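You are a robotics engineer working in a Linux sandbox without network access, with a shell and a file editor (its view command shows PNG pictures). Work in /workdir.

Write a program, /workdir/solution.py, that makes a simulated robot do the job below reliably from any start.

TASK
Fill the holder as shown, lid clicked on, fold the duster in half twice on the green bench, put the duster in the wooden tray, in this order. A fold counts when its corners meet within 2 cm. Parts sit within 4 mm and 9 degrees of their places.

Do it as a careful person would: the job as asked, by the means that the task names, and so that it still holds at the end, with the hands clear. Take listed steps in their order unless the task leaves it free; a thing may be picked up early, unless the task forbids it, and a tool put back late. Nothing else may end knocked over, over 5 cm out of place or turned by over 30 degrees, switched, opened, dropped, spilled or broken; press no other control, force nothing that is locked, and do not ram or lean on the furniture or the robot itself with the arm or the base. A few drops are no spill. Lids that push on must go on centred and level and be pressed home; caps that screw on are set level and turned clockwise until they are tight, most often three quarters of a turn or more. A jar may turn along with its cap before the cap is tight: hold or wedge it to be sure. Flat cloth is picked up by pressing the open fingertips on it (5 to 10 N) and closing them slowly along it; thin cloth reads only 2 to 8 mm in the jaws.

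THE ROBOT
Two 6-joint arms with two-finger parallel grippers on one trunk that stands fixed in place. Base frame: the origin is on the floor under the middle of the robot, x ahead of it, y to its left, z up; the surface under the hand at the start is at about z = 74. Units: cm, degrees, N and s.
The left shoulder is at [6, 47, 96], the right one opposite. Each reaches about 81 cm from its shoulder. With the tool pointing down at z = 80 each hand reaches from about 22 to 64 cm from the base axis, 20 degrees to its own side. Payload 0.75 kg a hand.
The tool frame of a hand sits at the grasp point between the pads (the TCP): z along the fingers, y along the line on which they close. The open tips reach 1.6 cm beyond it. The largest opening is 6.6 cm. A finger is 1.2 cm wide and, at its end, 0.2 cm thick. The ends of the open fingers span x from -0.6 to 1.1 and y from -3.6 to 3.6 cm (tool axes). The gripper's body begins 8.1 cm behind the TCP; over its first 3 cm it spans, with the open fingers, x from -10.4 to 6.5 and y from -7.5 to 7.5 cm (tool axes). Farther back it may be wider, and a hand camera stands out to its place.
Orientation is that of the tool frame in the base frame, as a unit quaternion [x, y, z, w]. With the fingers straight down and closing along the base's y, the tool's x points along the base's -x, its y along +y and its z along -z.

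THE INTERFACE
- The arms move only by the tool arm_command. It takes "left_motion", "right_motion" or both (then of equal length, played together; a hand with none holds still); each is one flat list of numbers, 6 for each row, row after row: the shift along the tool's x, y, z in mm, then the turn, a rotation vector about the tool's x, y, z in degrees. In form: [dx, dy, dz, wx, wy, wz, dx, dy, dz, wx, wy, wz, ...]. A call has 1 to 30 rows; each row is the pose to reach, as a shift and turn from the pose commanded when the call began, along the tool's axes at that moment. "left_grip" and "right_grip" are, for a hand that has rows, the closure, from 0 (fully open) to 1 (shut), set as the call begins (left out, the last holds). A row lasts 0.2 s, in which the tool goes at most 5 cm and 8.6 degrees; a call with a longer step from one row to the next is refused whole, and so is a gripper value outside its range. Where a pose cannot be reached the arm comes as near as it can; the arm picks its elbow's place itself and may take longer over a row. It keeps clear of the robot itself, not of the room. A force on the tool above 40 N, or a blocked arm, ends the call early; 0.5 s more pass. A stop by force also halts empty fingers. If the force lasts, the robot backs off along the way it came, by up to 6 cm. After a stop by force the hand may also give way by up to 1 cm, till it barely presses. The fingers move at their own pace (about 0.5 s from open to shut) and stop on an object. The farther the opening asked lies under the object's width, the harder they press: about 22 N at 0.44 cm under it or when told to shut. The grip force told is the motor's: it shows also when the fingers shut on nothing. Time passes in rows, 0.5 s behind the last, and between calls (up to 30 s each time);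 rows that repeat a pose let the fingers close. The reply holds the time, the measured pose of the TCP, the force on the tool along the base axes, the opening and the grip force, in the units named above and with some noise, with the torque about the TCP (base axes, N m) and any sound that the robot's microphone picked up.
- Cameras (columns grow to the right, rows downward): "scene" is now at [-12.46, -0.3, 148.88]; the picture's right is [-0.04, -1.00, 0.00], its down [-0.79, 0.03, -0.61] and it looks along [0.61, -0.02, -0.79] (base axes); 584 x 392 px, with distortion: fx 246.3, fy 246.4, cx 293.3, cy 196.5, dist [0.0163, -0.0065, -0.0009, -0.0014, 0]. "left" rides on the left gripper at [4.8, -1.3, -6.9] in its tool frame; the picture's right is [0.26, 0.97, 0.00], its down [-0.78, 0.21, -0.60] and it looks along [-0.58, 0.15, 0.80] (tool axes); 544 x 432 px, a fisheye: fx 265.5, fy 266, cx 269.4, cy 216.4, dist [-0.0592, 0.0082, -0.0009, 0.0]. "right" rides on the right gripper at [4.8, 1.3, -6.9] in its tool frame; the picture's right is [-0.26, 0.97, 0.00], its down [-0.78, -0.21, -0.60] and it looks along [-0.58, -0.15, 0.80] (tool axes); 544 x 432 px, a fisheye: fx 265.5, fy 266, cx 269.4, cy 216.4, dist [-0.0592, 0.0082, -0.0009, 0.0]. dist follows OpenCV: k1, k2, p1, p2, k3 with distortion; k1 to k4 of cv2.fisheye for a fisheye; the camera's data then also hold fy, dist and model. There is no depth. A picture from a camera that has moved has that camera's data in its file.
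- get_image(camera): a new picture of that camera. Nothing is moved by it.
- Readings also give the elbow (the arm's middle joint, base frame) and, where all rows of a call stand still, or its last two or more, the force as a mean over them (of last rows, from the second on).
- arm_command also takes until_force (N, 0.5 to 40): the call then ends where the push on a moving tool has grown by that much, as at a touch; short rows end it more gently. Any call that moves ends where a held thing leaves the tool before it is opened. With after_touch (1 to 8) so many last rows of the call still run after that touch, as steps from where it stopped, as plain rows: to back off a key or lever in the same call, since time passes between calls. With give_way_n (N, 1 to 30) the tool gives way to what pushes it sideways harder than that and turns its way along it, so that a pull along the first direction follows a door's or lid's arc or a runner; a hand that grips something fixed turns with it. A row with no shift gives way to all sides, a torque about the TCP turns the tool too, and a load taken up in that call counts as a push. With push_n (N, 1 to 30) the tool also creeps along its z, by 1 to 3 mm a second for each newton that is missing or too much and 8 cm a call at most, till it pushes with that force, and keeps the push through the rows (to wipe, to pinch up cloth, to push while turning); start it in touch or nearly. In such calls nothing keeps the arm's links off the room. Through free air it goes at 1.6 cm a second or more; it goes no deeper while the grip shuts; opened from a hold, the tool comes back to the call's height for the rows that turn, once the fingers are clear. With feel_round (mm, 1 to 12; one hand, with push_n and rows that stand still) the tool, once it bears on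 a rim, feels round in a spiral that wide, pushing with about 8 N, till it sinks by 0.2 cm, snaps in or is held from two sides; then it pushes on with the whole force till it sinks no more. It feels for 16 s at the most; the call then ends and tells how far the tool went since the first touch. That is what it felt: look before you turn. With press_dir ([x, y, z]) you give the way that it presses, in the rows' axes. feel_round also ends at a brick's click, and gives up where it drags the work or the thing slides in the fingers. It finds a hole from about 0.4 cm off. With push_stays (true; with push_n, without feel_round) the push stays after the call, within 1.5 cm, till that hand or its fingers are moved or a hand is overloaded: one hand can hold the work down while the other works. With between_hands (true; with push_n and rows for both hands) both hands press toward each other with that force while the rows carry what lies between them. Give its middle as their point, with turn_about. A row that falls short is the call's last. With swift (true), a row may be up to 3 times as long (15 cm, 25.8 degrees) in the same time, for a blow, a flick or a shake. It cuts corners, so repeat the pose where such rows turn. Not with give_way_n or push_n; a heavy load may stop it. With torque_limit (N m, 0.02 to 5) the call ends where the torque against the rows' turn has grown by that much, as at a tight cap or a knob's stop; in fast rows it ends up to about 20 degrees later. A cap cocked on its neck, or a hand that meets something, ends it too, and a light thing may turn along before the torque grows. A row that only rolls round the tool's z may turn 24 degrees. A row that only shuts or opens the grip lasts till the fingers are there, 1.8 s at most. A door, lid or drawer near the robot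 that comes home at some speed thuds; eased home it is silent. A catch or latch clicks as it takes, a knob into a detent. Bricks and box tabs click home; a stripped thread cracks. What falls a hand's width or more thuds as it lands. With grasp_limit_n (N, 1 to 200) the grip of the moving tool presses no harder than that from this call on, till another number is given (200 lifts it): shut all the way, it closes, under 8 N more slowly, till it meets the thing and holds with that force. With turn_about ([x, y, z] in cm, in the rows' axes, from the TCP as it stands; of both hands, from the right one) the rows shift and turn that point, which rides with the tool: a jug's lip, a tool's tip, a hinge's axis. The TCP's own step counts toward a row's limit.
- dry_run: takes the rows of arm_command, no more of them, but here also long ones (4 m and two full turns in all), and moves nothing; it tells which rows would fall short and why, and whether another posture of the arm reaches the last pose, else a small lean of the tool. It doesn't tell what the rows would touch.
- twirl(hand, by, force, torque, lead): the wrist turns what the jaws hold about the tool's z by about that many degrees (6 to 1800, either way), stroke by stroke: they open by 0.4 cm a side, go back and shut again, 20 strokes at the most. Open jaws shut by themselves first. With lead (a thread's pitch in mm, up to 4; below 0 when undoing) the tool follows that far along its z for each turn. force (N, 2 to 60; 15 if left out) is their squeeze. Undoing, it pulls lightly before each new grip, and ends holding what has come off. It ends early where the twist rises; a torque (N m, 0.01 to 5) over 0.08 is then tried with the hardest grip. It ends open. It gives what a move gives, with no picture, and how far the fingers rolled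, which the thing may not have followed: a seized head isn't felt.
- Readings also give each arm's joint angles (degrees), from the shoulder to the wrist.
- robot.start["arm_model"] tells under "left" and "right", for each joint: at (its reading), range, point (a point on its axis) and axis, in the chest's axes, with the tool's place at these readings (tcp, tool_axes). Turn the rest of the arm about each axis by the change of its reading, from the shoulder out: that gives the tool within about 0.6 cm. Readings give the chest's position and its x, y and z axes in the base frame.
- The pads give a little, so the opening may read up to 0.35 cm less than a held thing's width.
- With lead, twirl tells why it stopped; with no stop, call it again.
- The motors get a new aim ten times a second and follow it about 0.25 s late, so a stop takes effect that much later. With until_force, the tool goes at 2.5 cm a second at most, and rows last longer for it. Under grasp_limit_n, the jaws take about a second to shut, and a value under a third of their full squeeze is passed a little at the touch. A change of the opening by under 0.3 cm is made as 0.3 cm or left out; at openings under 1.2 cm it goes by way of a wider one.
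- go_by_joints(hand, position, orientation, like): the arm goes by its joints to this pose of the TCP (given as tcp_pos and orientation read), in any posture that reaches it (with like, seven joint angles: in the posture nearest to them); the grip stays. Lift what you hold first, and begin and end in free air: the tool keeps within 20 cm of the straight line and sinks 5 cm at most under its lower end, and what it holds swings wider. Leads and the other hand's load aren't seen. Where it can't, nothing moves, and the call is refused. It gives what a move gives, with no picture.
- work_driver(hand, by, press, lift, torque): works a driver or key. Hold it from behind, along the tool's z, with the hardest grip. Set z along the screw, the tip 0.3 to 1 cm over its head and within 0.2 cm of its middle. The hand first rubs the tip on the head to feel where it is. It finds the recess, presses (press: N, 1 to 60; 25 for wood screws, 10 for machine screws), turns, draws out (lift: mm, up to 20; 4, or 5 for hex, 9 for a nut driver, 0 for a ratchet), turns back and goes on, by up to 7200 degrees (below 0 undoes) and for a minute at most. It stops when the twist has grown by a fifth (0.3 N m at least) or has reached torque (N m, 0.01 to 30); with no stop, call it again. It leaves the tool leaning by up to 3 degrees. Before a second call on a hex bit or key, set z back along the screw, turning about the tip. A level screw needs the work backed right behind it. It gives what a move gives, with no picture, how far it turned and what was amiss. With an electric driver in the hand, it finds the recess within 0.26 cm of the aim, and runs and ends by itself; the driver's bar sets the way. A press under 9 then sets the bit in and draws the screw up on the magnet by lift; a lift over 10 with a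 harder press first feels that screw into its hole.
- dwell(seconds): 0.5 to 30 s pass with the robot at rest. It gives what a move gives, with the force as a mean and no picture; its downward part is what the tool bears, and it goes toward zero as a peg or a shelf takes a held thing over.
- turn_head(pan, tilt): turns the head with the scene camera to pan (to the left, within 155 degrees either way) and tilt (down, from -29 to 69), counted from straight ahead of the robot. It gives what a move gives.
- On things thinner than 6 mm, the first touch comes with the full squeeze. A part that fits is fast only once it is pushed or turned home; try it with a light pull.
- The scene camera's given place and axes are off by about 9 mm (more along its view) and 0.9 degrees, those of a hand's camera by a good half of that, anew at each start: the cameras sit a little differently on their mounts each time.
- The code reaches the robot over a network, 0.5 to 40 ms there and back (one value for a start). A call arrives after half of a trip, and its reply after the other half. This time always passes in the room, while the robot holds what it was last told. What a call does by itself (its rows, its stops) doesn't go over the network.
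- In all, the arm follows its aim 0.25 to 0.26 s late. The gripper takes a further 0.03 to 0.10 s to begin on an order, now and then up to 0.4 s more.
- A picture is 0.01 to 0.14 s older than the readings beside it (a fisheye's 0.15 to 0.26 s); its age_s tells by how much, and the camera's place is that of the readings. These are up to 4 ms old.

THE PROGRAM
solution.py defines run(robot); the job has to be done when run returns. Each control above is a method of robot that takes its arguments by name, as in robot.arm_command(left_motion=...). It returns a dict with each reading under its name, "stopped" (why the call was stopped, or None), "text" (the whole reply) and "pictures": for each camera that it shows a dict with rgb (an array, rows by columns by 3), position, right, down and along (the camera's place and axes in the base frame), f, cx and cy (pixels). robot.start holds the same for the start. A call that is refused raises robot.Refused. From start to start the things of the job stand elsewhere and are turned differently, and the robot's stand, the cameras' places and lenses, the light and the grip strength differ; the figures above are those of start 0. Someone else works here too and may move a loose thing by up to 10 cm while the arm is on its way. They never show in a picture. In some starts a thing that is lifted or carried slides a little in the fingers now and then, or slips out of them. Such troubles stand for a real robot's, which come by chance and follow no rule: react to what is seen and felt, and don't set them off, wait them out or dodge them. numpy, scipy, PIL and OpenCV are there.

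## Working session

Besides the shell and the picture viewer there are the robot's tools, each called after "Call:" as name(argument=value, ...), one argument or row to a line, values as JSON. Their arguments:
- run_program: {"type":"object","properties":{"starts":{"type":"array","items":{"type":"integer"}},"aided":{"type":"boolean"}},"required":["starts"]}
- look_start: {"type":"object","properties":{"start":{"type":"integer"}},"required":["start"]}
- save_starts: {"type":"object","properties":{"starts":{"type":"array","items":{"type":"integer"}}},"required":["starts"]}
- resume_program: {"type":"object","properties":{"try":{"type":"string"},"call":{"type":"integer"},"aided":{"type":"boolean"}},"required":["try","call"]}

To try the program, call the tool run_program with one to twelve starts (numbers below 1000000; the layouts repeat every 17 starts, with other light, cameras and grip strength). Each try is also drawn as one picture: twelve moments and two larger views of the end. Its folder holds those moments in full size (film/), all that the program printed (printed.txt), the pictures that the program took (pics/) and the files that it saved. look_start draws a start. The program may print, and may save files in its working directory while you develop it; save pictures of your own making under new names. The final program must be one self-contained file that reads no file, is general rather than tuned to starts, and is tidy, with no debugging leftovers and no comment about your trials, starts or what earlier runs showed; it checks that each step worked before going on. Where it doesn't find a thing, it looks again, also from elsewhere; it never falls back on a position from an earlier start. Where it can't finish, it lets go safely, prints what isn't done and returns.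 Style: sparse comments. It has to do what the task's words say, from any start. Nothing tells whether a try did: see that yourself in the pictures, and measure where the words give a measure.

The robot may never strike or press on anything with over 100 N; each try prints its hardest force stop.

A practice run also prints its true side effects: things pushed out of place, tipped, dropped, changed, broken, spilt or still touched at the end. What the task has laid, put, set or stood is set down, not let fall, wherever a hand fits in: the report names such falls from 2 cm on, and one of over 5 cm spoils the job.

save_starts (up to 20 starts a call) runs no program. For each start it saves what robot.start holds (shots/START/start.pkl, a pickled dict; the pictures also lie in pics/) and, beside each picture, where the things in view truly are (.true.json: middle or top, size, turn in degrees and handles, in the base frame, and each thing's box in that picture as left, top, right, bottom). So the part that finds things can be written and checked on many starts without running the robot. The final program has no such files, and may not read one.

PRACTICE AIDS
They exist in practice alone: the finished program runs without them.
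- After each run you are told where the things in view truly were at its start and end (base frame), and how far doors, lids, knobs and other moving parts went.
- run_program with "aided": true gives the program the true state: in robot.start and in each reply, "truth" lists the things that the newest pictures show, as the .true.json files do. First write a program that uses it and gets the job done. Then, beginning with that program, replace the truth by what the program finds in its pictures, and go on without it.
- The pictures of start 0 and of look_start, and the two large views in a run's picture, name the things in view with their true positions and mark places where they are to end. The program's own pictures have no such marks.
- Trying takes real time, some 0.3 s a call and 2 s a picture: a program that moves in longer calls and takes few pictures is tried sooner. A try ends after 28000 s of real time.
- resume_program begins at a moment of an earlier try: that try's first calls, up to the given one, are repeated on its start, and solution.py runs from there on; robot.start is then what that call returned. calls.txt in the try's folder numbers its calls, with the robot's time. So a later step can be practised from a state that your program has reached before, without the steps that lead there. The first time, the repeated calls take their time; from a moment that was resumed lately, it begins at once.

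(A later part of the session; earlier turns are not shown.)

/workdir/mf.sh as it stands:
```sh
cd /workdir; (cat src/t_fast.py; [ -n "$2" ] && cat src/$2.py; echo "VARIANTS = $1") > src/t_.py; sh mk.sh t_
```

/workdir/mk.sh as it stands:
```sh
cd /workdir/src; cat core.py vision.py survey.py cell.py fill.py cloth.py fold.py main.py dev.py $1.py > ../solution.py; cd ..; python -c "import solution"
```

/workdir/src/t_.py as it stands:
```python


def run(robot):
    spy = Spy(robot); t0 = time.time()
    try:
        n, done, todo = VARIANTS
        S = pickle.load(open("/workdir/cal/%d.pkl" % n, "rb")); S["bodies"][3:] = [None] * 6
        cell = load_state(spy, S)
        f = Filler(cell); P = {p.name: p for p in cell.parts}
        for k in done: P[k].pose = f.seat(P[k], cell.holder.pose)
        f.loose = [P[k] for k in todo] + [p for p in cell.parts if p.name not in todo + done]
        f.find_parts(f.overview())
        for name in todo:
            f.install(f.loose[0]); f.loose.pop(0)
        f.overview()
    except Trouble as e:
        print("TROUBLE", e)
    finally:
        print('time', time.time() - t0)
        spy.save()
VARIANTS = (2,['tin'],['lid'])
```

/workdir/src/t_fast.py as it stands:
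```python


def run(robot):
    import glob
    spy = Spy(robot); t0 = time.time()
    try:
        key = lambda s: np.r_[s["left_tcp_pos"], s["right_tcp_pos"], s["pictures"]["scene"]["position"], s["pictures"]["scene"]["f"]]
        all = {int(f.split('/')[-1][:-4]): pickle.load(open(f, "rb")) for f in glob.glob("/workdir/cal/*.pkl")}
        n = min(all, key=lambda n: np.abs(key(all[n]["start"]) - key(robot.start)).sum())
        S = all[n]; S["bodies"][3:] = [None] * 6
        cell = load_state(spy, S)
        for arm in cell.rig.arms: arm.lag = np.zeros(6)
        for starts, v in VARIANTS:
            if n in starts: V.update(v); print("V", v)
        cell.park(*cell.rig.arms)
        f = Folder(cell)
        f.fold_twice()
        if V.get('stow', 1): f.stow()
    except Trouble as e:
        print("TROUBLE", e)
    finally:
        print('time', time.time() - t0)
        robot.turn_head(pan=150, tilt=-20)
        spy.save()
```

```bash
cd /workdir; cat src/core.py; cat ld.py t90.py t91.py
```

```text
"""Fills the polish holder, folds the duster twice and lays it in the tray (cm, degrees, N)."""
import itertools
from contextlib import suppress
from functools import cache

import cv2
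import numpy as np
from scipy.ndimage import maximum_filter1d
from scipy.spatial import cKDTree
from scipy.spatial.transform import Rotation

BENCH = 74.0
AHEAD, LEFT, UP = np.eye(3)
OPEN = 6.6
TIP = 1.65


class Trouble(Exception):
    """A step that could not be done."""


class Setback(Trouble):
    """A step that went wrong and is worth another try."""


class NoWay(Setback):
    """A move that the arm can't make; nothing has been moved."""


# ---------------------------------------------------------------- geometry

def turn(vector):
    return cv2.Rodrigues(np.radians(np.asarray(vector, float)))[0]


def turn_of(matrix):
    return Rotation.from_matrix(matrix).as_rotvec(degrees=True)


def unit(v):
    v = np.asarray(v, float)
    return v / (np.linalg.norm(v, axis=-1, keepdims=True) + 1e-12)


def heading(v):
    return float(np.degrees(np.arctan2(v[1], v[0])))


def wrap(angle, period=360.0):
    return (angle + period / 2) % period - period / 2


class Pose:
    def __init__(self, p=(0, 0, 0), R=None):
        self.p = np.array(p, float)
        self.R = np.eye(3) if R is None else np.array(R, float)

    def __matmul__(self, other):
        return Pose(self(other.p), self.R @ other.R)

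    def __call__(self, points):
        return np.asarray(points, float) @ self.R.T + self.p

    def inverse(self):
        return Pose(-self.R.T @ self.p, self.R.T)

    def shifted(self, shift):
        return Pose(self.p + shift, self.R)

    def at_height(self, z):
        return Pose([self.p[0], self.p[1], z], self.R)

    def nudged(self, x):
        return Pose(self.p + x[:3], turn(x[3:6]) @ self.R)

    def toward(self, other, share):
        spin = turn_of(other.R @ self.R.T)
        return Pose(self.p + share * (other.p - self.p), turn(share * spin) @ self.R)

    def gap(self, other):
        return np.linalg.norm(other.p - self.p), np.linalg.norm(turn_of(other.R @ self.R.T))


def standing(x, y, yaw=0.0, z=BENCH):
    return Pose([x, y, z], turn([0, 0, yaw]))


def downward(yaw=0.0, lean=0.0):
    """Tool axes with the fingers down, the camera facing yaw and the tips swung that way by lean."""
    return turn([0, 0, yaw]) @ turn([0, -lean, 0]) @ np.diag([-1.0, 1.0, -1.0])


def line(a, b, step=3.0):
    far, spin = a.gap(b)
    n = int(max(1, np.ceil(far / step), np.ceil(spin / 5.5)))
    return [a.toward(b, (i + 1) / n) for i in range(n)]


# ---------------------------------------------------------------- arms

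JOINTS = [0, 1, 3, 4, 5, 6]
DEAD_BAND = np.array([0.27, 0.63, 0.38, 0.04, 0.04, 0.28])
SAG = np.array([0.0, -0.27, 0.0, 0.0, 0.0, 0.0])


class Arm:
    """Kinematics of one arm, with the joint and camera offsets that calibration finds."""

    def __init__(self, start, side):
        model = start["arm_model"][side]
        chest = Pose(start["chest position"], np.array(start["chest axes"]).T)
        self.side = side
        self.zero = np.array(model["at"])[JOINTS]
        self.limits = np.array(model["range"])[JOINTS]
        self.points = chest(np.array(model["point"])[JOINTS])
        self.axes = unit(np.array(model["axis"])[JOINTS] @ chest.R.T)
        tool_axes = Rotation.from_matrix(np.array(model["tool_axes"]).T).as_matrix()
        self.tool = chest @ Pose(model["tcp"], tool_axes)
        self.shoulder = self.points[1]
        self.wrist = self.tool.inverse()(self.points[4])
        self.span = np.linalg.norm(np.diff(self.points[[1, 2, 4]], axis=0), axis=1).sum()
        self.offsets = np.zeros(6)
        self.lag = np.zeros(6)
        self.read(start)
        self.mount = self.forward(self.q).inverse() @ camera_pose(start["pictures"][side])
        self.eye = self.mount

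    def read(self, reply):
        side = self.side
        told = Pose(reply[side + "_tcp_pos"], Rotation.from_quat(reply[side + "_orientation"]).as_matrix())
        self.q = self.solve(told, np.array(reply[side + "_joint angles"])[JOINTS])[0]
        self.width, self.squeeze = reply[side + "_width"], reply[side + "_gripper_force"]
        self.force = np.array(reply.get(side + "_mean force", reply[side + "_wrist_force"]))

    def chain(self, q):
        frame, axes, points = Pose(), [], []
        for axis, point, angle in zip(self.axes, self.points, q - self.zero):
            axes.append(frame.R @ axis)
            points.append(frame(point))
            R = turn(axis * angle)
            frame = frame @ Pose(point - R @ point, R)
        return frame @ self.tool, np.array(axes), np.array(points)

    def forward(self, q):
        return self.chain(q)[0]

    def solve(self, goal, q):
        q = np.array(q, float)
        for _ in range(40):
            pose, axes, points = self.chain(q)
            J = np.c_[np.cross(axes, pose.p - points), 10 * axes].T
            error = np.r_[goal.p - pose.p, 10 * np.radians(turn_of(goal.R @ pose.R.T))]
            if np.abs(error).max() < 2e-3:
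                return q, True
            step = np.degrees(np.linalg.solve(J.T @ J + 0.02 * np.eye(6), J.T @ error))
            q += step * min(1.0, 20.0 / np.abs(step).max())
        return q, False

    @property
    def pose(self):
        return self.forward(self.q + self.offsets)

    def posture(self, pose, seed=None, easy=False):
        """Joint readings that put the tool at pose, or None; easy leaves room for corrections."""
        if not self.spans([pose], 0.0):
            return None
        if seed is None:
            waist = heading(pose.p - self.shoulder) - heading(self.tool.p - self.shoulder)
            seed = np.array([self.zero[0] + waist * self.axes[0][2], 25, 85, 0, 70, 0.0])
            seed[5] = wrap(turn_of(self.forward(seed).R.T @ pose.R)[2] * (self.axes[5] @ self.tool.R[:, 2]))
        q, found = self.solve(pose, seed + self.offsets)
        q = q - self.offsets
        spare = np.array([8, 4, 8, 12, 12, 12]) if easy else 1.5
        inside = (q > self.limits[:, 0] + spare).all() and (q < self.limits[:, 1] - spare).all()
        return q if found and inside and q[2] > (26 if easy else 9) and q[4] > (18 if easy else 8) else None

    def spans(self, poses, spare=0.75):
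        return all(np.linalg.norm(pose(self.wrist) - self.shoulder) < self.span - spare for pose in poses)

    def keeps_to(self, poses):
        """Whether the arm can go through the poses without changing its posture."""
        q = None
        for pose in poses:
            q = self.posture(pose, q)
            if q is None or np.abs(q - self.limits.mean(1))[-1] > np.ptp(self.limits[-1]) / 2 - 10:
                return False
        return True

    def joint_path(self, poses, q=None):
        path, q = [], self.q if q is None else q
        for pose in poses:
            q = self.posture(pose, q)
            if q is None:
                raise NoWay(f"the {self.side} hand can't reach {pose.p.round(1)}")
            path.append(q)
        return path

    def rows(self, path, settle):
        """Rows that lead each joint by its dead band, so that the tool itself follows the path."""
        last, lead, aims = self.q, np.zeros(6), []
        for q in path:
            lead = np.where(np.abs(q - last) > 0.02, np.sign(q - last) * DEAD_BAND, lead)
            aims.append(q + lead)
            last = q
        if settle:
            aims += [aims[-1], aims[-1], last]
        return self.aiming(aims)

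    def aiming(self, aims):
        base = self.forward(self.q + self.lag + SAG).inverse()
        steps = [base @ self.forward(aim + SAG) for aim in aims]
        self.aim = aims[-1]
        return [float(v) for s in steps for v in np.r_[10 * s.p, turn_of(s.R)]]


def camera_pose(picture):
    axes = np.array([picture["right"], picture["down"], picture["along"]]).T
    return Pose(picture["position"], Rotation.from_matrix(axes).as_matrix())


class Rig:
    def __init__(self, robot):
        self.robot = robot
        self.left, self.right = Arm(robot.start, "left"), Arm(robot.start, "right")
        self.arms = (self.left, self.right)
        self.heard = ""

    def call(self, control, **arguments):
        try:
            reply = getattr(self.robot, control)(**arguments)
        except self.robot.Refused as refusal:
            raise Trouble(f"{control} was refused: {refusal}")
        for arm in self.arms:
            arm.read(reply)
        self.heard += str(reply.get("heard") or "")
        return reply

    def play(self, paths, settle=True, pressing=False, **options):
        """Runs joint paths of equal length; pressing keeps what the arms fell short as their lag."""
        count = len(next(iter(paths.values())))
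        for first in range(0, count, 26):
            final = first + 26 >= count
            motions = {arm.side + "_motion": arm.rows(path[first:first + 26], settle and final)
                       for arm, path in paths.items()}
            before = {arm: arm.q for arm in paths}
            reply = self.call("arm_command", **motions, **options)
            for arm, path in paths.items():
                if reply["stopped"]:
                    arm.lag = np.clip(arm.q - before[arm], -DEAD_BAND, DEAD_BAND)
                elif pressing or not (settle and final):
                    arm.lag = arm.aim - arm.q
                else:
                    arm.lag = np.clip(0.4 * (arm.aim - arm.q), -0.2, 0.2)
            if reply["stopped"]:
                break
        return reply

    def aim(self, arm, aims):
        """Gives the motors these angles as they are, to press with."""
        reply = self.call("arm_command", **{arm.side + "_motion": arm.aiming(aims)})
        arm.lag = np.zeros(6) if reply["stopped"] else arm.aim - arm.q
        return reply

    def follow(self, arm, poses, step=3.0, **options):
        path, last = [], arm.pose
        for pose in poses:
            path += line(last, pose, step)
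            last = pose
        return self.play({arm: arm.joint_path(path)}, **options)

    def together(self, goals, step=1.5, **options):
        """Moves the hands through their lists of poses in step with each other."""
        paths = {arm: [arm.pose] for arm in goals}
        for poses in zip(*goals.values()):
            n = max(len(line(path[-1], pose, step)) for path, pose in zip(paths.values(), poses))
            for path, pose in zip(paths.values(), poses):
                path += [path[-1].toward(pose, (i + 1) / n) for i in range(n)]
        return self.play({arm: arm.joint_path(path[1:]) for arm, path in paths.items()}, **options)

    def go(self, arm, *poses, within=None, **options):
        before = arm.force
        reply = self.follow(arm, poses, **options)
        for _ in range(4 if within else 0):
            far, spin = arm.pose.gap(poses[-1])
            if reply["stopped"] or far + spin / 8 < within or np.linalg.norm(arm.force - before) > 8:
                break
            reply = self.follow(arm, poses[-1:])
        return reply

    def grip(self, arms, width, **options):
        for arm in [arms] if isinstance(arms, Arm) else arms:
            options.update({arm.side + "_motion": [0.0] * 6, arm.side + "_grip": float(np.clip(1 - width / OPEN, 0, 1))})
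        return self.call("arm_command", **options)

    def push(self, arm, force, rows, **options):
        """Bears straight down with that force while the rows stand still."""
        down = [float(v) for v in -UP @ arm.pose.R]
        reply = self.call("arm_command", **{arm.side + "_motion": [0.0] * 6 * rows}, push_n=force, press_dir=down, **options)
        arm.lag = np.zeros(6)
        return reply
import sys,glob,re,numpy as np
for a in sys.argv[1:]:
  rows=[]
  for d in sorted(glob.glob('/workdir/runs/%s_*'%a),key=lambda d:int(d.split('start')[1])):
    T=open(d+'/debug.txt').read().split('\n'); num=lambda l:[float(x) for x in re.findall(r'-?\d+\.?\d*',l)]
    v=re.sub(r"[{}' ]",'',T[0][2:]) if T[0].startswith('V') else ''
    heel=' '.join('%.2f'%np.mean(num(l)[2:4]) for l in T if ' heel' in l)
    res=[re.sub(r'.* c3 \S+ \S+ ','',l).replace('ALL ','=') for l in T if 'outline' in l and 'ALL' in l]
    v+=' '+''.join(re.sub(r'.*\] \[|[ \]]','',l) for l in T[3:] if l.startswith('plan') and not re.search(r'\(-[89]\d',l))[-14:]
    bad=[l.strip()[:70] for l in T if 'SETBACK' in l or 'TROUBLE' in l]
    print(d.split('start')[1].ljust(3),v,'h',heel,'|',' | '.join(res),*bad[:3])
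import sys,glob,re,numpy as np
num=lambda l:[float(x) for x in re.findall(r'-?\d+\.?\d*',l)]
rows=[]
for a in sys.argv[1:]:
  for d in sorted(glob.glob('/workdir/runs/%s_*'%a),key=lambda d:int(d.split('start')[1])):
    try: T=open(d+'/debug.txt').read().split('\n')
    except: continue
    f1=[l for l in T if 'outline' in l and 'c1-2' in l and abs(num(l.split('c0')[1])[0])<8]
    band=[l for l in T if ' band' in l]; hang=[l for l in T if 'hanging' in l and 'ALL' in l]; res=[l for l in T if 'outline' in l and 'ALL' in l]
    pin=[l for l in T if 'pinched' in l and 'c1-2' in l and abs(num(l.split('c0')[1])[0])<8]
    heel=[l for l in T if ' heel' in l]
    if not(f1 and band and hang and res): continue
    f=num(f1[0].split('c0')[1].replace('c1-2','').replace('c2','')); p=num(pin[-1].split('c0')[1].replace('c1-2','').replace('c2',''))
    h=hang[-1].split(' x ')[1]; r=res[0].split(' x ')[1]
    print(d[-11:].replace('_start','_').lstrip('s/').ljust(7),'f1 %4.1f %4.1f | %4.1f %4.1f'%(f[0],f[2],f[1],f[3]),'band %.1f'%np.mean(num(band[-1])[2:]),'heel %.2f/%d'%(np.mean(num(heel[-1])[2:4]),len(heel)),'pin %4.1f %4.1f %4.1f %4.1f L %.1f w %.2f %.2f'%(p[0],p[2],p[1],p[3],-p[5],p[6],p[7]),'| H',h.split('ALL')[0],'|',r)
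import sys,glob,re,numpy as np,pickle
num=lambda l:[float(x) for x in re.findall(r'-?\d+\.?\d*',l)]
def corners(L,n):
    for t in L[n-1][2].get('truth') or []:
        if t['name']=='duster': return np.array(t['own_corners'])
for a in sys.argv[1:]:
  for d in sorted(glob.glob('/workdir/runs/%s_*'%a),key=lambda d:int(d.split('start')[1])):
    try: T=open(d+'/debug.txt').read().split('\n'); L=pickle.load(open(d+'/log.pkl','rb'))['log']
    except: continue
    f1=[l for l in T if 'outline' in l and 'c1-2' in l and abs(num(l.split('c0')[1])[0])<8]
    res=[l for l in T if 'outline' in l and 'ALL' in l]; heel=[l for l in T if ' heel' in l]
    pin=[l for l in T if 'pinched' in l and 'c1-2' in l and abs(num(l.split('c0')[1])[0])<8]
    if not(f1 and pin and res): continue
    n1=int(pin[0].split()[0]); n0=max(int(l.split()[0]) for l in f1 if int(l.split()[0])<n1)
    A,B=corners(L,n0),corners(L,n1)
    # last picture before the pinch
    m=max(n for n in range(n0,n1-2) if L[n-1][0]=='get_image' and corners(L,n) is not None); P=corners(L,m)
    D=(B-P)[:,1]; pre=(P-A)
    print(d[-11:].replace('_start','_').lstrip('s/').ljust(7),'n%d'%len(heel),'pre %.1f'%np.abs(pre).max(),'low d %5.2f take %.1f'%((D[3]+D[2])/2,D[2]-D[3]),'up d %5.2f take %.1f'%((D[0]+D[1])/2,D[1]-D[0]),'off %.2f'%((A[0,1]+A[1,1]-A[2,1]-A[3,1])/2),'|',res[0].split(' x ')[1])
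```

```bash
cd /workdir; sh mf.sh "[]"; ls cal
```

```text
0.pkl
12.pkl
13.pkl
14.pkl
2.pkl
3.pkl
34.pkl
35.pkl
36.pkl
37.pkl
38.pkl
4.pkl
41.pkl
42.pkl
44.pkl
47.pkl
7.pkl
8.pkl
9.pkl
```

Call:
run_program(
  starts=[0,2,3,4,8,9,12,13,34,36,38,42],
  aided=true,
)

```text
start 0: the program ran to its end; ended at 216 s after 108 calls; force stops 0; side effects: none; picture: runs/130_start0/film.png
truly, at the start (base frame, cm): polish tin middle [42.6, 28.0, 76.1], turned -127.0 degrees; lemon oil bottle middle [49.0, 45.1, 78.7], turned 162.0 degrees; round wax brush middle [49.6, 22.2, 79.6], turned -173.0 degrees; pale filler stick middle [43.6, 42.2, 77.1], turned 76.0 degrees; dark filler stick middle [29.1, 27.3, 77.1], turned -91.0 degrees; red lid middle [39.0, 18.1, 74.6], turned 103.0 degrees; duster middle [49.1, -3.8, 74.0], its own corners [[31.6, 14.1, 74.1], [31.5, -20.2, 74.1], [65.7, -21.0, 74.1], [65.8, 13.4, 74.1]], 100% lying open; green bench top [65.0, -3.0, 74.0], turned -90.0 degrees; wooden tray top [45.5, -36.4, 74.5], turned -105.0 degrees; wooden tray middle [45.5, -36.4, 75.5], turned -105.0 degrees; leaflet middle [80.7, 25.6, 87.3], turned -107.0 degrees
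truly, at the end (base frame, cm): polish tin middle [42.6, 28.0, 76.1], turned -127.0 degrees; lemon oil bottle middle [49.0, 45.1, 78.7], turned 162.0 degrees; pale filler stick middle [43.6, 42.2, 77.1], turned 76.0 degrees; red lid middle [39.0, 18.1, 74.6], turned 103.0 degrees; duster middle [46.0, -36.3, 74.9], its own corners [[57.7, -32.5, 74.6], [56.0, -31.3, 74.9], [55.9, -31.0, 74.7], [55.8, -31.1, 74.6]], 28% lying open; wooden tray top [45.5, -36.4, 74.5], turned -105.0 degrees; wooden tray middle [45.5, -36.4, 75.5], turned -105.0 degrees

start 2: the program ran to its end; ended at 270 s after 135 calls; force stops 0; side effects: none; picture: runs/130_start2/film.png
truly, at the start (base frame, cm): polish tin middle [53.2, 21.0, 76.1], turned 99.0 degrees; lemon oil bottle middle [38.3, 22.6, 78.7], turned 89.0 degrees; round wax brush middle [40.6, 45.1, 79.6], turned -74.0 degrees; pale filler stick middle [47.9, 21.5, 77.1], turned 169.0 degrees; dark filler stick middle [48.9, 38.5, 77.1], turned 12.0 degrees; red lid middle [37.9, 31.0, 74.6], turned 60.0 degrees; duster middle [56.7, -9.5, 74.0], its own corners [[38.9, 8.1, 74.1], [39.5, -26.3, 74.1], [73.6, -26.3, 74.1], [73.1, 8.0, 74.1]], 100% lying open; green bench top [70.0, -8.0, 74.0], turned -90.0 degrees; wooden tray top [47.2, -46.2, 74.5], turned -80.0 degrees
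truly, at the end (base frame, cm): lemon oil bottle middle [38.3, 22.6, 78.7], turned 89.0 degrees; round wax brush middle [40.6, 45.1, 79.6], turned -74.0 degrees; dark filler stick middle [48.9, 38.5, 77.1], turned 12.0 degrees; red lid middle [37.9, 31.0, 74.6], turned 60.0 degrees; duster middle [46.8, -45.8, 74.8], its own corners [[53.0, -34.9, 74.6], [52.9, -37.8, 74.9], [50.9, -35.3, 74.8], [51.5, -35.2, 74.7]], 27% lying open; wooden tray middle [47.3, -46.2, 75.5], turned -80.0 degrees

start 3: the program ran to its end; ended at 206 s after 106 calls; force stops 0; side effects: none; picture: runs/130_start3/film.png
truly, at the start (base frame, cm): polish tin middle [36.4, 29.0, 76.1], turned -5.0 degrees; lemon oil bottle middle [26.7, 48.6, 78.7], turned 24.0 degrees; round wax brush middle [24.7, 40.5, 79.6], turned -137.0 degrees; pale filler stick middle [30.2, 33.5, 77.1], turned -83.0 degrees; dark filler stick middle [39.6, 57.8, 77.1], turned -53.0 degrees; red lid middle [27.3, 26.4, 74.6], turned 106.0 degrees; duster middle [39.9, 1.3, 74.0], its own corners [[20.8, 17.4, 74.1], [24.1, -16.8, 74.1], [58.1, -14.1, 74.1], [54.8, 20.0, 74.1]], 100% lying open; green bench top [60.0, 2.0, 74.0], turned -90.0 degrees; wooden tray middle [47.4, -35.8, 75.5], turned -75.0 degrees
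truly, at the end (base frame, cm): polish tin middle [36.4, 29.0, 76.1], turned -5.0 degrees; red lid middle [27.3, 26.4, 74.6], turned 106.0 degrees; duster middle [46.1, -36.1, 75.0], its own corners [[50.3, -25.8, 74.6], [49.4, -25.8, 74.8], [51.3, -25.6, 74.7], [51.0, -25.7, 74.6]], 26% lying open; green bench top [60.0, 2.0, 74.0], turned -90.0 degrees; wooden tray top [47.4, -35.8, 74.5], turned -75.0 degrees; wooden tray middle [47.4, -35.8, 75.5], turned -75.0 degrees

start 4: the program ran to its end; ended at 206 s after 106 calls; force stops 0; side effects: none; picture: runs/130_start4/film.png
truly, at the start (base frame, cm): polish tin middle [45.1, 20.2, 76.1], turned 174.0 degrees; lemon oil bottle middle [28.2, 36.7, 78.7], turned 114.0 degrees; round wax brush middle [55.0, 48.4, 79.6], turned 48.0 degrees; pale filler stick middle [42.3, 38.7, 77.1], turned -110.0 degrees; dark filler stick middle [47.3, 27.7, 77.1], turned 65.0 degrees; red lid middle [36.2, 23.6, 74.6], turned 104.0 degrees; duster middle [43.7, -6.0, 74.0], its own corners [[26.7, 12.4, 74.1], [25.7, -22.0, 74.1], [59.9, -23.5, 74.1], [60.7, 10.7, 74.1]], 100% lying open; green bench top [65.0, -3.0, 74.0], turned -90.0 degrees; wooden tray top [55.1, -39.1, 74.5], turned -94.0 degrees
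truly, at the end (base frame, cm): polish tin middle [45.1, 20.2, 76.1], turned 174.0 degrees; round wax brush middle [55.0, 48.4, 79.6], turned 48.0 degrees; pale filler stick middle [42.3, 38.7, 77.1], turned -110.0 degrees; dark filler stick middle [47.3, 27.7, 77.1], turned 65.0 degrees; red lid middle [36.2, 23.6, 74.6], turned 104.0 degrees; duster middle [53.9, -38.7, 74.8], its own corners [[63.2, -30.7, 74.6], [61.3, -30.5, 74.9], [61.3, -30.4, 74.8], [62.2, -30.5, 74.7]], 28% lying open; green bench top [65.0, -3.0, 74.0], turned -90.0 degrees; wooden tray top [55.1, -39.1, 74.5], turned -94.0 degrees; wooden tray middle [55.1, -39.1, 75.5], turned -94.0 degrees

start 8: the program ran to its end; ended at 215 s after 110 calls; force stops 0; side effects: none; picture: runs/130_start8/film.png
truly, at the start (base frame, cm): polish tin middle [40.7, 20.7, 76.1], turned -104.0 degrees; lemon oil bottle middle [41.3, 39.5, 78.7], turned -97.0 degrees; round wax brush middle [49.6, 29.5, 79.6], turned 103.0 degrees; pale filler stick middle [37.8, 32.3, 77.1], turned 117.0 degrees; dark filler stick middle [56.9, 46.0, 77.1], turned -82.0 degrees; red lid middle [29.5, 40.2, 74.6], turned 76.0 degrees; duster middle [47.6, -4.9, 74.0], its own corners [[30.5, 13.4, 74.1], [29.7, -20.9, 74.1], [63.8, -22.4, 74.1], [64.6, 11.8, 74.1]], 100% lying open; green bench top [65.0, -3.0, 74.0], turned -90.0 degrees; wooden tray top [55.9, -43.3, 74.5], turned -63.0 degrees
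truly, at the end (base frame, cm): polish tin middle [40.7, 20.7, 76.1], turned -104.0 degrees; lemon oil bottle middle [41.3, 39.5, 78.7], turned -97.0 degrees; round wax brush middle [49.6, 29.5, 79.6], turned 103.0 degrees; pale filler stick middle [37.8, 32.3, 77.1], turned 117.0 degrees; dark filler stick middle [56.9, 46.0, 77.1], turned -82.0 degrees; duster middle [54.4, -43.7, 74.9], its own corners [[55.7, -33.3, 74.6], [57.0, -32.2, 74.7], [57.4, -31.7, 74.6], [55.1, -33.4, 74.6]], 29% lying open; green bench top [65.0, -3.0, 74.0], turned -90.0 degrees; wooden tray middle [55.9, -43.3, 75.5], turned -63.0 degrees

start 9: the program ran to its end; ended at 203 s after 103 calls; force stops 0; side effects: none; picture: runs/130_start9/film.png
truly, at the start (base frame, cm): polish tin middle [40.1, 29.4, 76.1], turned 36.0 degrees; lemon oil bottle middle [41.5, 17.8, 78.7], turned 180.0 degrees; round wax brush middle [41.0, 39.8, 79.6], turned -85.0 degrees; pale filler stick middle [32.5, 30.5, 77.1], turned -55.0 degrees; dark filler stick middle [47.7, 43.1, 77.1], turned 42.0 degrees; red lid middle [41.7, 47.8, 74.6], turned 80.0 degrees; duster middle [44.3, -3.4, 74.0], its own corners [[25.5, 13.2, 74.1], [28.0, -21.1, 74.1], [62.2, -19.3, 74.1], [59.7, 15.0, 74.1]], 100% lying open; green bench top [65.0, -3.0, 74.0], turned -90.0 degrees; wooden tray top [55.9, -44.2, 74.5], turned -75.0 degrees
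truly, at the end (base frame, cm): polish tin middle [40.1, 29.4, 76.1], turned 36.0 degrees; round wax brush middle [41.0, 39.8, 79.6], turned -85.0 degrees; pale filler stick middle [32.5, 30.5, 77.1], turned -55.0 degrees; dark filler stick middle [47.7, 43.1, 77.1], turned 42.0 degrees; red lid middle [41.7, 47.8, 74.6], turned 80.0 degrees; duster middle [53.7, -42.6, 75.0], its own corners [[58.5, -32.3, 74.6], [60.2, -33.7, 74.7], [59.0, -31.7, 74.6], [57.1, -32.5, 74.7]], 28% lying open; wooden tray middle [55.9, -44.2, 75.5], turned -75.0 degrees

start 12: the program ran to its end; ended at 202 s after 102 calls; force stops 0; side effects: none; picture: runs/130_start12/film.png
truly, at the start (base frame, cm): polish tin middle [27.4, 36.7, 76.1], turned -134.0 degrees; lemon oil bottle middle [26.7, 26.8, 78.7], turned 75.0 degrees; round wax brush middle [38.6, 44.1, 79.6], turned 120.0 degrees; pale filler stick middle [32.4, 51.0, 77.1], turned -79.0 degrees; dark filler stick middle [37.2, 35.7, 77.1], turned 15.0 degrees; red lid middle [31.7, 19.6, 74.6], turned 16.0 degrees; duster middle [40.2, -0.9, 74.0], its own corners [[23.2, 17.5, 74.1], [22.2, -16.9, 74.1], [56.4, -18.5, 74.1], [57.2, 15.8, 74.1]], 100% lying open; green bench top [60.0, -3.0, 74.0], turned -90.0 degrees; wooden tray top [51.3, -44.4, 74.5], turned -96.0 degrees
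truly, at the end (base frame, cm): round wax brush middle [38.6, 44.1, 79.6], turned 120.0 degrees; dark filler stick middle [37.2, 35.7, 77.1], turned 15.0 degrees; red lid middle [31.7, 19.6, 74.6], turned 16.0 degrees; duster middle [51.2, -44.4, 74.9], its own corners [[60.9, -37.4, 74.6], [59.9, -37.3, 74.9], [59.1, -36.4, 74.8], [58.8, -36.4, 74.7]], 27% lying open; green bench top [60.0, -3.0, 74.0], turned -90.0 degrees; wooden tray top [51.3, -44.4, 74.5], turned -96.0 degrees; wooden tray middle [51.3, -44.4, 75.5], turned -96.0 degrees

start 13: the program ran to its end; ended at 201 s after 103 calls; force stops 0; side effects: none; picture: runs/130_start13/film.png
truly, at the start (base frame, cm): polish tin middle [45.0, 33.1, 76.1], turned -153.0 degrees; lemon oil bottle middle [44.9, 61.3, 78.7], turned 135.0 degrees; round wax brush middle [48.6, 40.9, 79.6], turned -35.0 degrees; pale filler stick middle [49.1, 54.9, 77.1], turned -142.0 degrees; dark filler stick middle [36.3, 27.8, 77.1], turned -67.0 degrees; red lid middle [33.7, 49.2, 74.6], turned 39.0 degrees; duster middle [43.5, 4.9, 74.0], its own corners [[26.9, 23.7, 74.1], [25.1, -10.6, 74.1], [59.2, -13.1, 74.1], [61.0, 21.2, 74.1]], 100% lying open; green bench top [65.0, 7.0, 74.0], turned -90.0 degrees; wooden tray top [48.6, -33.5, 74.5], turned -78.0 degrees; wooden tray middle [48.6, -33.5, 75.5], turned -78.0 degrees
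truly, at the end (base frame, cm): polish tin middle [45.0, 33.1, 76.1], turned -153.0 degrees; lemon oil bottle middle [44.9, 61.3, 78.7], turned 135.0 degrees; round wax brush middle [48.6, 40.9, 79.6], turned -35.0 degrees; pale filler stick middle [49.1, 54.9, 77.1], turned -142.0 degrees; dark filler stick middle [36.3, 27.8, 77.1], turned -67.0 degrees; red lid middle [33.7, 49.2, 74.6], turned 39.0 degrees; duster middle [47.1, -33.3, 75.0], its own corners [[52.0, -22.9, 74.6], [50.3, -24.1, 74.9], [52.6, -22.8, 74.7], [52.1, -22.9, 74.7]], 26% lying open; green bench top [65.0, 7.0, 74.0], turned -90.0 degrees; wooden tray top [48.6, -33.5, 74.5], turned -78.0 degrees; wooden tray middle [48.6, -33.5, 75.5], turned -78.0 degrees

start 34: the program ran to its end; ended at 203 s after 100 calls; force stops 0; side effects: none; picture: runs/130_start34/film.png
truly, at the start (base frame, cm): polish tin middle [42.6, 28.0, 76.1], turned -127.0 degrees; lemon oil bottle middle [49.0, 45.1, 78.7], turned 162.0 degrees; round wax brush middle [49.6, 22.2, 79.6], turned -173.0 degrees; pale filler stick middle [43.6, 42.2, 77.1], turned 76.0 degrees; dark filler stick middle [29.1, 27.3, 77.1], turned -91.0 degrees; red lid middle [39.0, 18.1, 74.6], turned 103.0 degrees; duster middle [49.1, -3.8, 74.0], its own corners [[31.6, 14.1, 74.1], [31.5, -20.2, 74.1], [65.7, -21.0, 74.1], [65.8, 13.4, 74.1]], 100% lying open; green bench top [65.0, -3.0, 74.0], turned -90.0 degrees; wooden tray top [45.5, -36.4, 74.5], turned -105.0 degrees; leaflet middle [80.7, 25.6, 87.3], turned -107.0 degrees
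truly, at the end (base frame, cm): polish tin middle [42.6, 28.0, 76.1], turned -127.0 degrees; lemon oil bottle middle [49.0, 45.1, 78.7], turned 162.0 degrees; pale filler stick middle [43.6, 42.2, 77.1], turned 76.0 degrees; dark filler stick middle [29.1, 27.3, 77.1], turned -91.0 degrees; red lid middle [39.0, 18.1, 74.6], turned 103.0 degrees; duster middle [46.0, -36.8, 75.1], its own corners [[55.5, -31.1, 74.6], [55.6, -31.4, 74.9], [55.9, -31.6, 74.8], [55.5, -31.0, 74.7]], 26% lying open; green bench top [65.0, -3.0, 74.0], turned -90.0 degrees; wooden tray top [45.5, -36.4, 74.5], turned -105.0 degrees; wooden tray middle [45.5, -36.4, 75.5], turned -105.0 degrees

start 36: the program ran to its end; ended at 263 s after 136 calls; force stops 0; side effects: none; picture: runs/130_start36/film.png
truly, at the start (base frame, cm): polish tin middle [53.2, 21.0, 76.1], turned 99.0 degrees; lemon oil bottle middle [38.3, 22.6, 78.7], turned 89.0 degrees; round wax brush middle [40.6, 45.1, 79.6], turned -74.0 degrees; pale filler stick middle [47.9, 21.5, 77.1], turned 169.0 degrees; dark filler stick middle [48.9, 38.5, 77.1], turned 12.0 degrees; red lid middle [37.9, 31.0, 74.6], turned 60.0 degrees; duster middle [56.7, -9.5, 74.0], its own corners [[38.9, 8.1, 74.1], [39.5, -26.3, 74.1], [73.6, -26.3, 74.1], [73.1, 8.0, 74.1]], 100% lying open; green bench top [70.0, -8.0, 74.0], turned -90.0 degrees; wooden tray top [47.2, -46.2, 74.5], turned -80.0 degrees; wooden tray middle [47.2, -46.2, 75.5], turned -80.0 degrees
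truly, at the end (base frame, cm): lemon oil bottle middle [38.3, 22.6, 78.7], turned 89.0 degrees; round wax brush middle [40.6, 45.1, 79.6], turned -74.0 degrees; dark filler stick middle [48.9, 38.5, 77.1], turned 12.0 degrees; red lid middle [37.9, 31.0, 74.6], turned 60.0 degrees; duster middle [47.2, -45.9, 75.0], its own corners [[53.3, -36.0, 74.6], [51.3, -36.0, 74.9], [51.8, -35.9, 74.8], [53.5, -35.8, 74.7]], 27% lying open; wooden tray middle [47.3, -46.2, 75.5], turned -80.0 degrees

start 38: the program ran to its end; ended at 211 s after 108 calls; force stops 0; side effects: none; picture: runs/130_start38/film.png
truly, at the start (base frame, cm): polish tin middle [45.1, 20.2, 76.1], turned 174.0 degrees; lemon oil bottle middle [28.3, 36.7, 78.7], turned 114.0 degrees; round wax brush middle [55.0, 48.4, 79.6], turned 48.0 degrees; pale filler stick middle [42.3, 38.7, 77.1], turned -110.0 degrees; dark filler stick middle [47.3, 27.7, 77.1], turned 65.0 degrees; red lid middle [36.2, 23.6, 74.6], turned 104.0 degrees; duster middle [43.7, -6.0, 74.0], its own corners [[26.7, 12.4, 74.1], [25.7, -22.0, 74.1], [59.9, -23.6, 74.1], [60.7, 10.7, 74.1]], 100% lying open; green bench top [65.0, -3.0, 74.0], turned -90.0 degrees; wooden tray top [55.1, -39.1, 74.5], turned -94.0 degrees
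truly, at the end (base frame, cm): pale filler stick middle [42.3, 38.7, 77.1], turned -110.0 degrees; red lid middle [36.2, 23.6, 74.6], turned 104.0 degrees; duster middle [55.0, -38.3, 75.0], its own corners [[63.9, -31.1, 74.6], [62.5, -30.1, 74.9], [63.8, -30.6, 74.7], [63.4, -30.6, 74.6]], 26% lying open; green bench top [65.0, -3.0, 74.0], turned -90.0 degrees; wooden tray middle [55.1, -39.1, 75.5], turned -94.0 degrees

start 42: the program ran to its end; ended at 208 s after 106 calls; force stops 0; side effects: none; picture: runs/130_start42/film.png
truly, at the start (base frame, cm): polish tin middle [40.7, 20.7, 76.1], turned -104.0 degrees; lemon oil bottle middle [41.3, 39.5, 78.7], turned -97.0 degrees; round wax brush middle [49.6, 29.5, 79.6], turned 103.0 degrees; pale filler stick middle [37.8, 32.3, 77.1], turned 117.0 degrees; dark filler stick middle [56.9, 46.0, 77.1], turned -82.0 degrees; red lid middle [29.5, 40.2, 74.6], turned 76.0 degrees; duster middle [47.6, -4.9, 74.0], its own corners [[30.5, 13.4, 74.1], [29.7, -20.9, 74.1], [63.8, -22.4, 74.1], [64.6, 11.9, 74.1]], 100% lying open; green bench top [65.0, -3.0, 74.0], turned -90.0 degrees; wooden tray top [55.9, -43.3, 74.5], turned -63.0 degrees
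truly, at the end (base frame, cm): pale filler stick middle [37.8, 32.3, 77.1], turned 117.0 degrees; duster middle [53.4, -43.3, 75.0], its own corners [[54.3, -31.7, 74.6], [55.1, -31.8, 74.8], [54.3, -32.1, 74.8], [52.9, -32.8, 74.7]], 26% lying open; wooden tray middle [55.9, -43.3, 75.5], turned -63.0 degrees
```

```bash
cd /workdir; python ld.py 130; python t90.py 130; python t91.py 130; grep -h "rim\|band\|heel" runs/130_start{0,2,8}/debug.txt
```

```text
0    (0,20),(0,0) h 0.65 | x 0.9 0.4 -0.2 y 1.9 0.8 0.5 =2.1 | x 0.7 0.1 -0.1 y 2.3 0.3 0.1 =2.4
2    (2,15),(2,0) h 0.55 | x 0.3 0 -0.1 y 1.7 -0.3 -0.4 =2.1 | x 0.2 2.9 -0.1 y 1.5 0.6 -0.6 =3.2
3    (1,15),(1,0) h 0.55 | x -0.1 -1.5 -0.8 y -1.0 -1.3 0.7 =2.1 | x -0.2 -0.5 0 y -0.7 -1.5 0.3 =1.9
4    (1,20),(1,0) h 0.60 | x 0.2 0.1 -0.3 y 1.1 -0.7 -0.6 =1.8 | x 0.2 0 -0.1 y 1.0 -0.9 -0.9 =1.9
8    (0,15),(0,0) h 0.30 | x 0.1 -0.1 -0.1 y 0.3 2.1 3.0 =3.0 | x 0.3 0.1 -0.1 y 0.5 2.2 2.9 =2.9
9    (1,15),(1,0) h 0.55 | x 0.2 1.5 -0.3 y 1.5 2.8 2.3 =3.2 | x 0.3 2.1 -0.2 y 1.4 2.6 2.1 =3.3
12   (1,15),(1,0) h 0.50 | x 1.2 1.2 -0.6 y 2.1 2.0 0.7 =2.4 | x 0.9 0.8 0 y 2.2 1.2 0.3 =2.3
13   (1,20),(1,0) h 0.40 | x -0.2 -1.1 -0.3 y -0.6 -0.8 1.8 =2.7 | x 0 0.5 0.1 y -0.1 -2.1 0.5 =2.6
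34   (0,20),(0,5) h 0.25 | x 0.3 0.1 -0.2 y -0.2 0.7 1.3 =1.6 | x 0.1 0.4 0.5 y 0 0.2 0.5 =0.7
36   (1,20),(1,0) h 0.30 | x 0.2 -0.3 -0.1 y 0.1 -2.4 -1.4 =2.6 | x 0.1 -0.5 -0.4 y -0.3 -2.2 -1.7 =2.2
38   (1,20),(1,0) h 0.65 | x 0.3 -0.9 -0.3 y 0.1 -0.4 1.1 =1.6 | x 0.5 -0.5 0 y 0.5 -0.9 0.4 =1.7
42   (1,15),(1,0) h 0.35 | x 0.3 0.3 -0.4 y 1.7 3.1 2.1 =3.1 | x 0.1 0.7 0.4 y 1.8 2.3 1.5 =2.4
130_0   f1 -0.2  0.0 |  0.7  0.6 band 1.6 heel 0.65/1 pin -0.2  0.5  0.8  0.2 L 30.0 w 0.83 0.18 | H 0.2 -1.6 -1.6 y 1.0 -0.4 -0.3 z 0.6 0.5 -0.1  | 0.9 0.4 -0.2 y 1.9 0.8 0.5 ALL 2.1
130_2   f1 -0.4 -0.2 |  0.9  0.5 band 1.3 heel 0.55/1 pin  0.2  0.6  1.3  0.1 L 29.8 w 0.57 0.18 | H 0 -2.3 -2.1 y 0.9 -0.9 -0.7 z 0.1 0.5 -0.1  | 0.3 0 -0.1 y 1.7 -0.3 -0.4 ALL 2.1
130_3   f1 -0.3 -0.4 |  0.9  0.8 band 1.5 heel 0.55/1 pin  0.5  0.1  0.8  0.7 L 30.1 w 0.18 0.28 | H 0.5 -2.9 -2.7 y -1.8 -2.3 -0.3  | -0.1 -1.5 -0.8 y -1.0 -1.3 0.7 ALL 2.1
130_4   f1 -0.4 -0.1 |  0.7  0.5 band 1.5 heel 0.60/1 pin -0.3  0.2  0.7  0.3 L 30.3 w 0.27 0.22 | H 0 -1.9 -1.5 y 0.5 -0.8 -0.7 z 0.1 0.6 -0.1  | 0.2 0.1 -0.3 y 1.1 -0.7 -0.6 ALL 1.8
130_8   f1 -0.3 -0.1 |  0.7  0.6 band 1.5 heel 0.30/1 pin  0.3  0.0  0.9  0.6 L 30.3 w 0.23 0.82 | H 1.2 -2.1 -1.9 y 0.6 1.5 2.5  | 0.1 -0.1 -0.1 y 0.3 2.1 3.0 ALL 3.0
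130_9   f1 -0.3 -0.3 |  1.0  0.9 band 1.5 heel 0.55/1 pin -0.1 -0.2  0.7  1.5 L 30.1 w 0.26 0.79 | H -0.3 -1.2 -1.5 y 1.2 1.0 0.6 z 0.2 1.7 0  | 0.2 1.5 -0.3 y 1.5 2.8 2.3 ALL 3.2
130_12  f1 -0.5 -0.4 |  0.9  0.8 band 1.5 heel 0.50/1 pin -0.4 -0.3  0.8  0.7 L 30.3 w 0.62 0.16 | H 1.2 -2.9 -0.5 y 1.0 0.4 -1.0 z 0.4 2.1 -0.4  | 1.2 1.2 -0.6 y 2.1 2.0 0.7 ALL 2.4
130_13  f1 -0.2 -0.1 |  0.8  0.7 band 1.7 heel 0.40/1 pin  0.6  0.3  1.0  1.1 L 30.1 w 0.23 0.43 | H 0.3 -3.7 -2.8 y -1.0 -2.9 0  | -0.2 -1.1 -0.3 y -0.6 -0.8 1.8 ALL 2.7
130_34  f1 -0.3  0.0 |  0.6  0.6 band 1.6 heel 0.25/1 pin  0.0  0.5  0.7  0.5 L 30.3 w 0.79 0.67 | H -0.1 -2.0 0 y -0.9 0 0.7  | 0.3 0.1 -0.2 y -0.2 0.7 1.3 ALL 1.6
130_36  f1 -0.4  0.0 |  0.8  0.5 band 1.4 heel 0.30/1 pin -0.2  0.3  0.9  0.5 L 30.0 w 0.29 0.78 | H 0.8 -2.3 -0.1 y -0.8 -3.9 -2.5 z 0 0.6 0.3  | 0.2 -0.3 -0.1 y 0.1 -2.4 -1.4 ALL 2.6
130_38  f1 -0.3  0.0 |  0.7  0.6 band 1.7 heel 0.65/1 pin  0.1  0.9  0.8  0.2 L 30.1 w 0.23 0.20 | H 0.7 -2.2 -2.0 y -0.1 -2.7 -0.9  | 0.3 -0.9 -0.3 y 0.1 -0.4 1.1 ALL 1.6
130_42  f1 -0.1 -0.1 |  0.8  0.7 band 1.6 heel 0.35/1 pin  0.3  0.0  1.4  0.3 L 29.6 w 0.44 0.28 | H 0 -1.5 -1.0 y 1.2 1.3 0.6 z 0.3 0.6 -0.1  | 0.3 0.3 -0.4 y 1.7 3.1 2.1 ALL 3.1
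130_0   n1 pre 0.1 low d  0.35 take 4.3 up d  0.20 take 3.8 off 0.65 | 0.9 0.4 -0.2 y 1.9 0.8 0.5 ALL 2.1
130_2   n1 pre 0.0 low d  0.20 take 4.2 up d  0.20 take 3.4 off 0.70 | 0.3 0 -0.1 y 1.7 -0.3 -0.4 ALL 2.1
130_3   n1 pre 0.1 low d  0.85 take 4.3 up d  0.80 take 4.2 off 0.85 | -0.1 -1.5 -0.8 y -1.0 -1.3 0.7 ALL 2.1
130_4   n1 pre 0.1 low d  0.20 take 4.0 up d  0.05 take 3.7 off 0.60 | 0.2 0.1 -0.3 y 1.1 -0.7 -0.6 ALL 1.8
130_8   n1 pre 0.1 low d  0.65 take 3.9 up d  0.75 take 3.7 off 0.65 | 0.1 -0.1 -0.1 y 0.3 2.1 3.0 ALL 3.0
130_9   n1 pre 0.0 low d  0.15 take 4.3 up d  0.30 take 5.2 off 0.95 | 0.2 1.5 -0.3 y 1.5 2.8 2.3 ALL 3.2
130_12  n1 pre 0.0 low d  0.20 take 4.0 up d  0.10 take 4.0 off 0.85 | 1.2 1.2 -0.6 y 2.1 2.0 0.7 ALL 2.4
130_13  n1 pre 0.1 low d  0.30 take 4.2 up d  0.55 take 4.3 off 0.75 | -0.2 -1.1 -0.3 y -0.6 -0.8 1.8 ALL 2.7
130_34  n1 pre 0.1 low d -0.05 take 3.9 up d -0.00 take 3.8 off 0.60 | 0.3 0.1 -0.2 y -0.2 0.7 1.3 ALL 1.6
130_36  n1 pre 0.0 low d  0.25 take 4.1 up d  0.30 take 4.0 off 0.65 | 0.2 -0.3 -0.1 y 0.1 -2.4 -1.4 ALL 2.6
130_38  n1 pre 0.0 low d  0.50 take 4.2 up d  0.35 take 3.7 off 0.65 | 0.3 -0.9 -0.3 y 0.1 -0.4 1.1 ALL 1.6
130_42  n1 pre 0.0 low d  0.05 take 4.7 up d  0.15 take 3.7 off 0.75 | 0.3 0.3 -0.4 y 1.7 3.1 2.1 ALL 3.1
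  rim [48.52 13.32 74.4 ] ends 2 0.78
  rim [ 48.33 -20.95  74.2 ] ends 2 0.37
  rim [28.31 -2.38 74.34] ends 2 0.83
  rim [46.06 -2.65 73.43] ends 2 -1.04
  band [ 0.09 -0.02] [1.47 1.76]
  band [-0.03 -0.14] [1.49 1.78]
  heel [-0.91 -1.21] [0.65 0.65] 0.31
  rim [52.75  7.52 74.04] ends 2 0.09
  rim [ 53.36 -26.62  73.96] ends 2 -0.08
  rim [30.34 -5.16 73.93] ends 2 -0.16
  rim [47.64 -5.15 73.25] ends 2 -1.38
  band [0.05 0.05] [1.21 1.48]
  band [0.05 0.09] [1.17 1.49]
  heel [-0.69 -0.94] [0.55 0.55] 0.08
  rim [48.14 12.47 73.8 ] ends 2 -0.36
  rim [ 47.32 -21.66  73.59] ends 2 -0.73
  rim [29.42 -4.74 73.66] ends 2 -0.7
  rim [46.63 -4.23 74.  ] ends 1 0
  band [0.12 0.08] [1.4 1.7]
  band [0.17 0.13] [1.4 1.7]
  heel [-1.09 -1.4 ] [0.3 0.3] 0.04
```

```bash
cd /workdir; cat show.py; for s in 8 36 42 4; do echo == $s; tail -12 runs/130_start$s/debug.txt; done
```

```text
import sys,pickle,cv2,numpy as np
# show.py rundir cols scale n1 n2 ...  (call numbers of get_image; ranges a-b; optional camera filter cam=left)
d=sys.argv[1];cols=int(sys.argv[2]);sc=float(sys.argv[3]);L=pickle.load(open(d+'/log.pkl','rb'))['log']
ns=[];cam=None
for a in sys.argv[4:]:
    if a.startswith('cam='): cam=a[4:].split(',')
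    elif '-' in a: x,y=a.split('-');ns+=range(int(x),min(int(y),len(L))+1)
    else: ns.append(int(a))
o=[]
for n in ns:
    for c,p in L[n-1][2].get('pictures',{}).items():
        if cam and c not in cam: continue
        im=p['rgb'][:,:,::-1]
        if c=='scene': im=cv2.resize(im[80:296,130:402],None,fx=2,fy=2,interpolation=2)
        im=cv2.resize(im,None,fx=sc,fy=sc,interpolation=3 if sc<1 else 2);cv2.putText(im,f'{n} {c}',(3,14),0,.5,(255,255,0),1);o.append(im)
while len(o)%cols:o.append(o[0]*0)
cv2.imwrite('pics/a.png',np.vstack([np.hstack(o[i:i+cols]) for i in range(0,len(o),cols)]))
== 8
  lifted 0.0 [ 0.02  0.04 -1.05]
74 hanging c3 21.7 -3.4 x 1.2 -2.1 -1.9 y 0.6 1.5 2.5 ALL 3.7 w 0.23 0.2
  tray 1.0
86 outline area 332 ext 18.3 16.5 c3 28.7 -2.8 x 0.1 -0.1 -0.1 y 0.3 2.1 3.0 ALL 3.0
inside 51.27 [-19.21  34.42] -32.34
tow [37.38 -8.25 74.  ] 8.27 [(86, 18)] 28.0
99 gripped c3 28.7 -2.7 x 0.1 0.4 0.2 y 0.3 2.2 3.0 ALL 3.0 w 3.33 0.53
102 towed c3 55.2 -33.6 x 0.1 0.2 0.1 y 0.5 2.2 2.7 ALL 2.7
  tray 1.0
109 outline area 323 ext 15.8 17.2 c3 55.1 -33.4 x 0.3 0.1 -0.1 y 0.5 2.2 2.9 ALL 2.9
inside 9.8 [ 0.19 -0.98] 3.78
time 337.3
== 36
  lifted 0.0 [ 0.06  0.01 -0.97]
97 hanging c3 26.8 0.2 x 0.8 -2.3 -0.1 y -0.8 -3.9 -2.5 z 0 0.6 0.3 ALL 4.6 w 0.26 0.18
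  tray 1.0
109 outline area 314 ext 17.0 16.8 c3 29.7 -0.5 x 0.2 -0.3 -0.1 y 0.1 -2.4 -1.4 ALL 2.6
inside 47.84 [-8.38 37.18] -7.72
tow [39. -9. 74.] 8.13 [(93, 25)] 28.0
125 gripped c3 29.6 -0.5 x 0.2 -0.4 -0.1 y 0.1 -2.4 -1.4 ALL 2.6 w 3.25 0.38
128 towed c3 53.4 -35.7 x 0.2 -0.4 -0.4 y -0.3 -2.2 -1.7 ALL 2.2
  tray 1.0
135 outline area 314 ext 16.8 17.0 c3 53.5 -35.8 x 0.1 -0.5 -0.4 y -0.3 -2.2 -1.7 ALL 2.2
inside 10.38 [1.12 0.71] 4.0
time 369.89
== 42
  lifted 0.0 [ 0.01  0.06 -1.14]
65 hanging c3 21.6 -2.2 x 0 -1.5 -1.0 y 1.2 1.3 0.6 z 0.3 0.6 -0.1 ALL 2.1 w 0.39 0.18
  tray 1.0
78 outline area 331 ext 18.2 16.1 c3 28.6 -3.3 x 0.3 0.3 -0.4 y 1.7 3.1 2.1 ALL 3.1
inside 50.53 [-18.73  34.36] -24.85
tow [37.69 -8.31 74.  ] 7.97 [(93, 25)] 28.0
95 gripped c3 28.4 -3.3 x 0.3 0.2 -0.4 y 1.7 3.0 2.1 ALL 3.0 w 3.29 0.53
98 towed c3 53.0 -32.9 x 0.1 0.7 0.3 y 1.8 2.2 1.4 ALL 2.3
  tray 1.0
105 outline area 286 ext 14.2 16.4 c3 52.9 -32.8 x 0.1 0.7 0.4 y 1.8 2.3 1.5 ALL 2.4
inside 9.99 [-0.59 -0.79] 9.15
time 354.78
== 4
  lifted 0.0 [ 0.02  0.08 -1.16]
65 hanging c3 21.8 0.2 x 0 -1.9 -1.5 y 0.5 -0.8 -0.7 z 0.1 0.6 -0.1 ALL 2.4 w 0.27 0.19
  tray 1.0
78 outline area 311 ext 16.5 17.1 c3 29.5 0.3 x 0.2 0.1 -0.3 y 1.1 -0.7 -0.6 ALL 1.8
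inside 38.53 [-17.69  30.81] -0.29
tow [37.69 -8.12 74.  ] 8.41 [(85, 18)] 28.0
95 gripped c3 29.5 0.3 x 0.2 0 -0.3 y 1.1 -0.6 -0.6 ALL 1.8 w 3.27 0.3
98 towed c3 62.2 -30.6 x 0.2 0 -0.1 y 1.0 -0.9 -0.9 ALL 1.9
  tray 1.0
105 outline area 301 ext 17.4 16.1 c3 62.2 -30.5 x 0.2 0 -0.1 y 1.0 -0.9 -0.9 ALL 1.9
inside 9.65 [ 0.25 -0.45] 2.84
time 346.39
```

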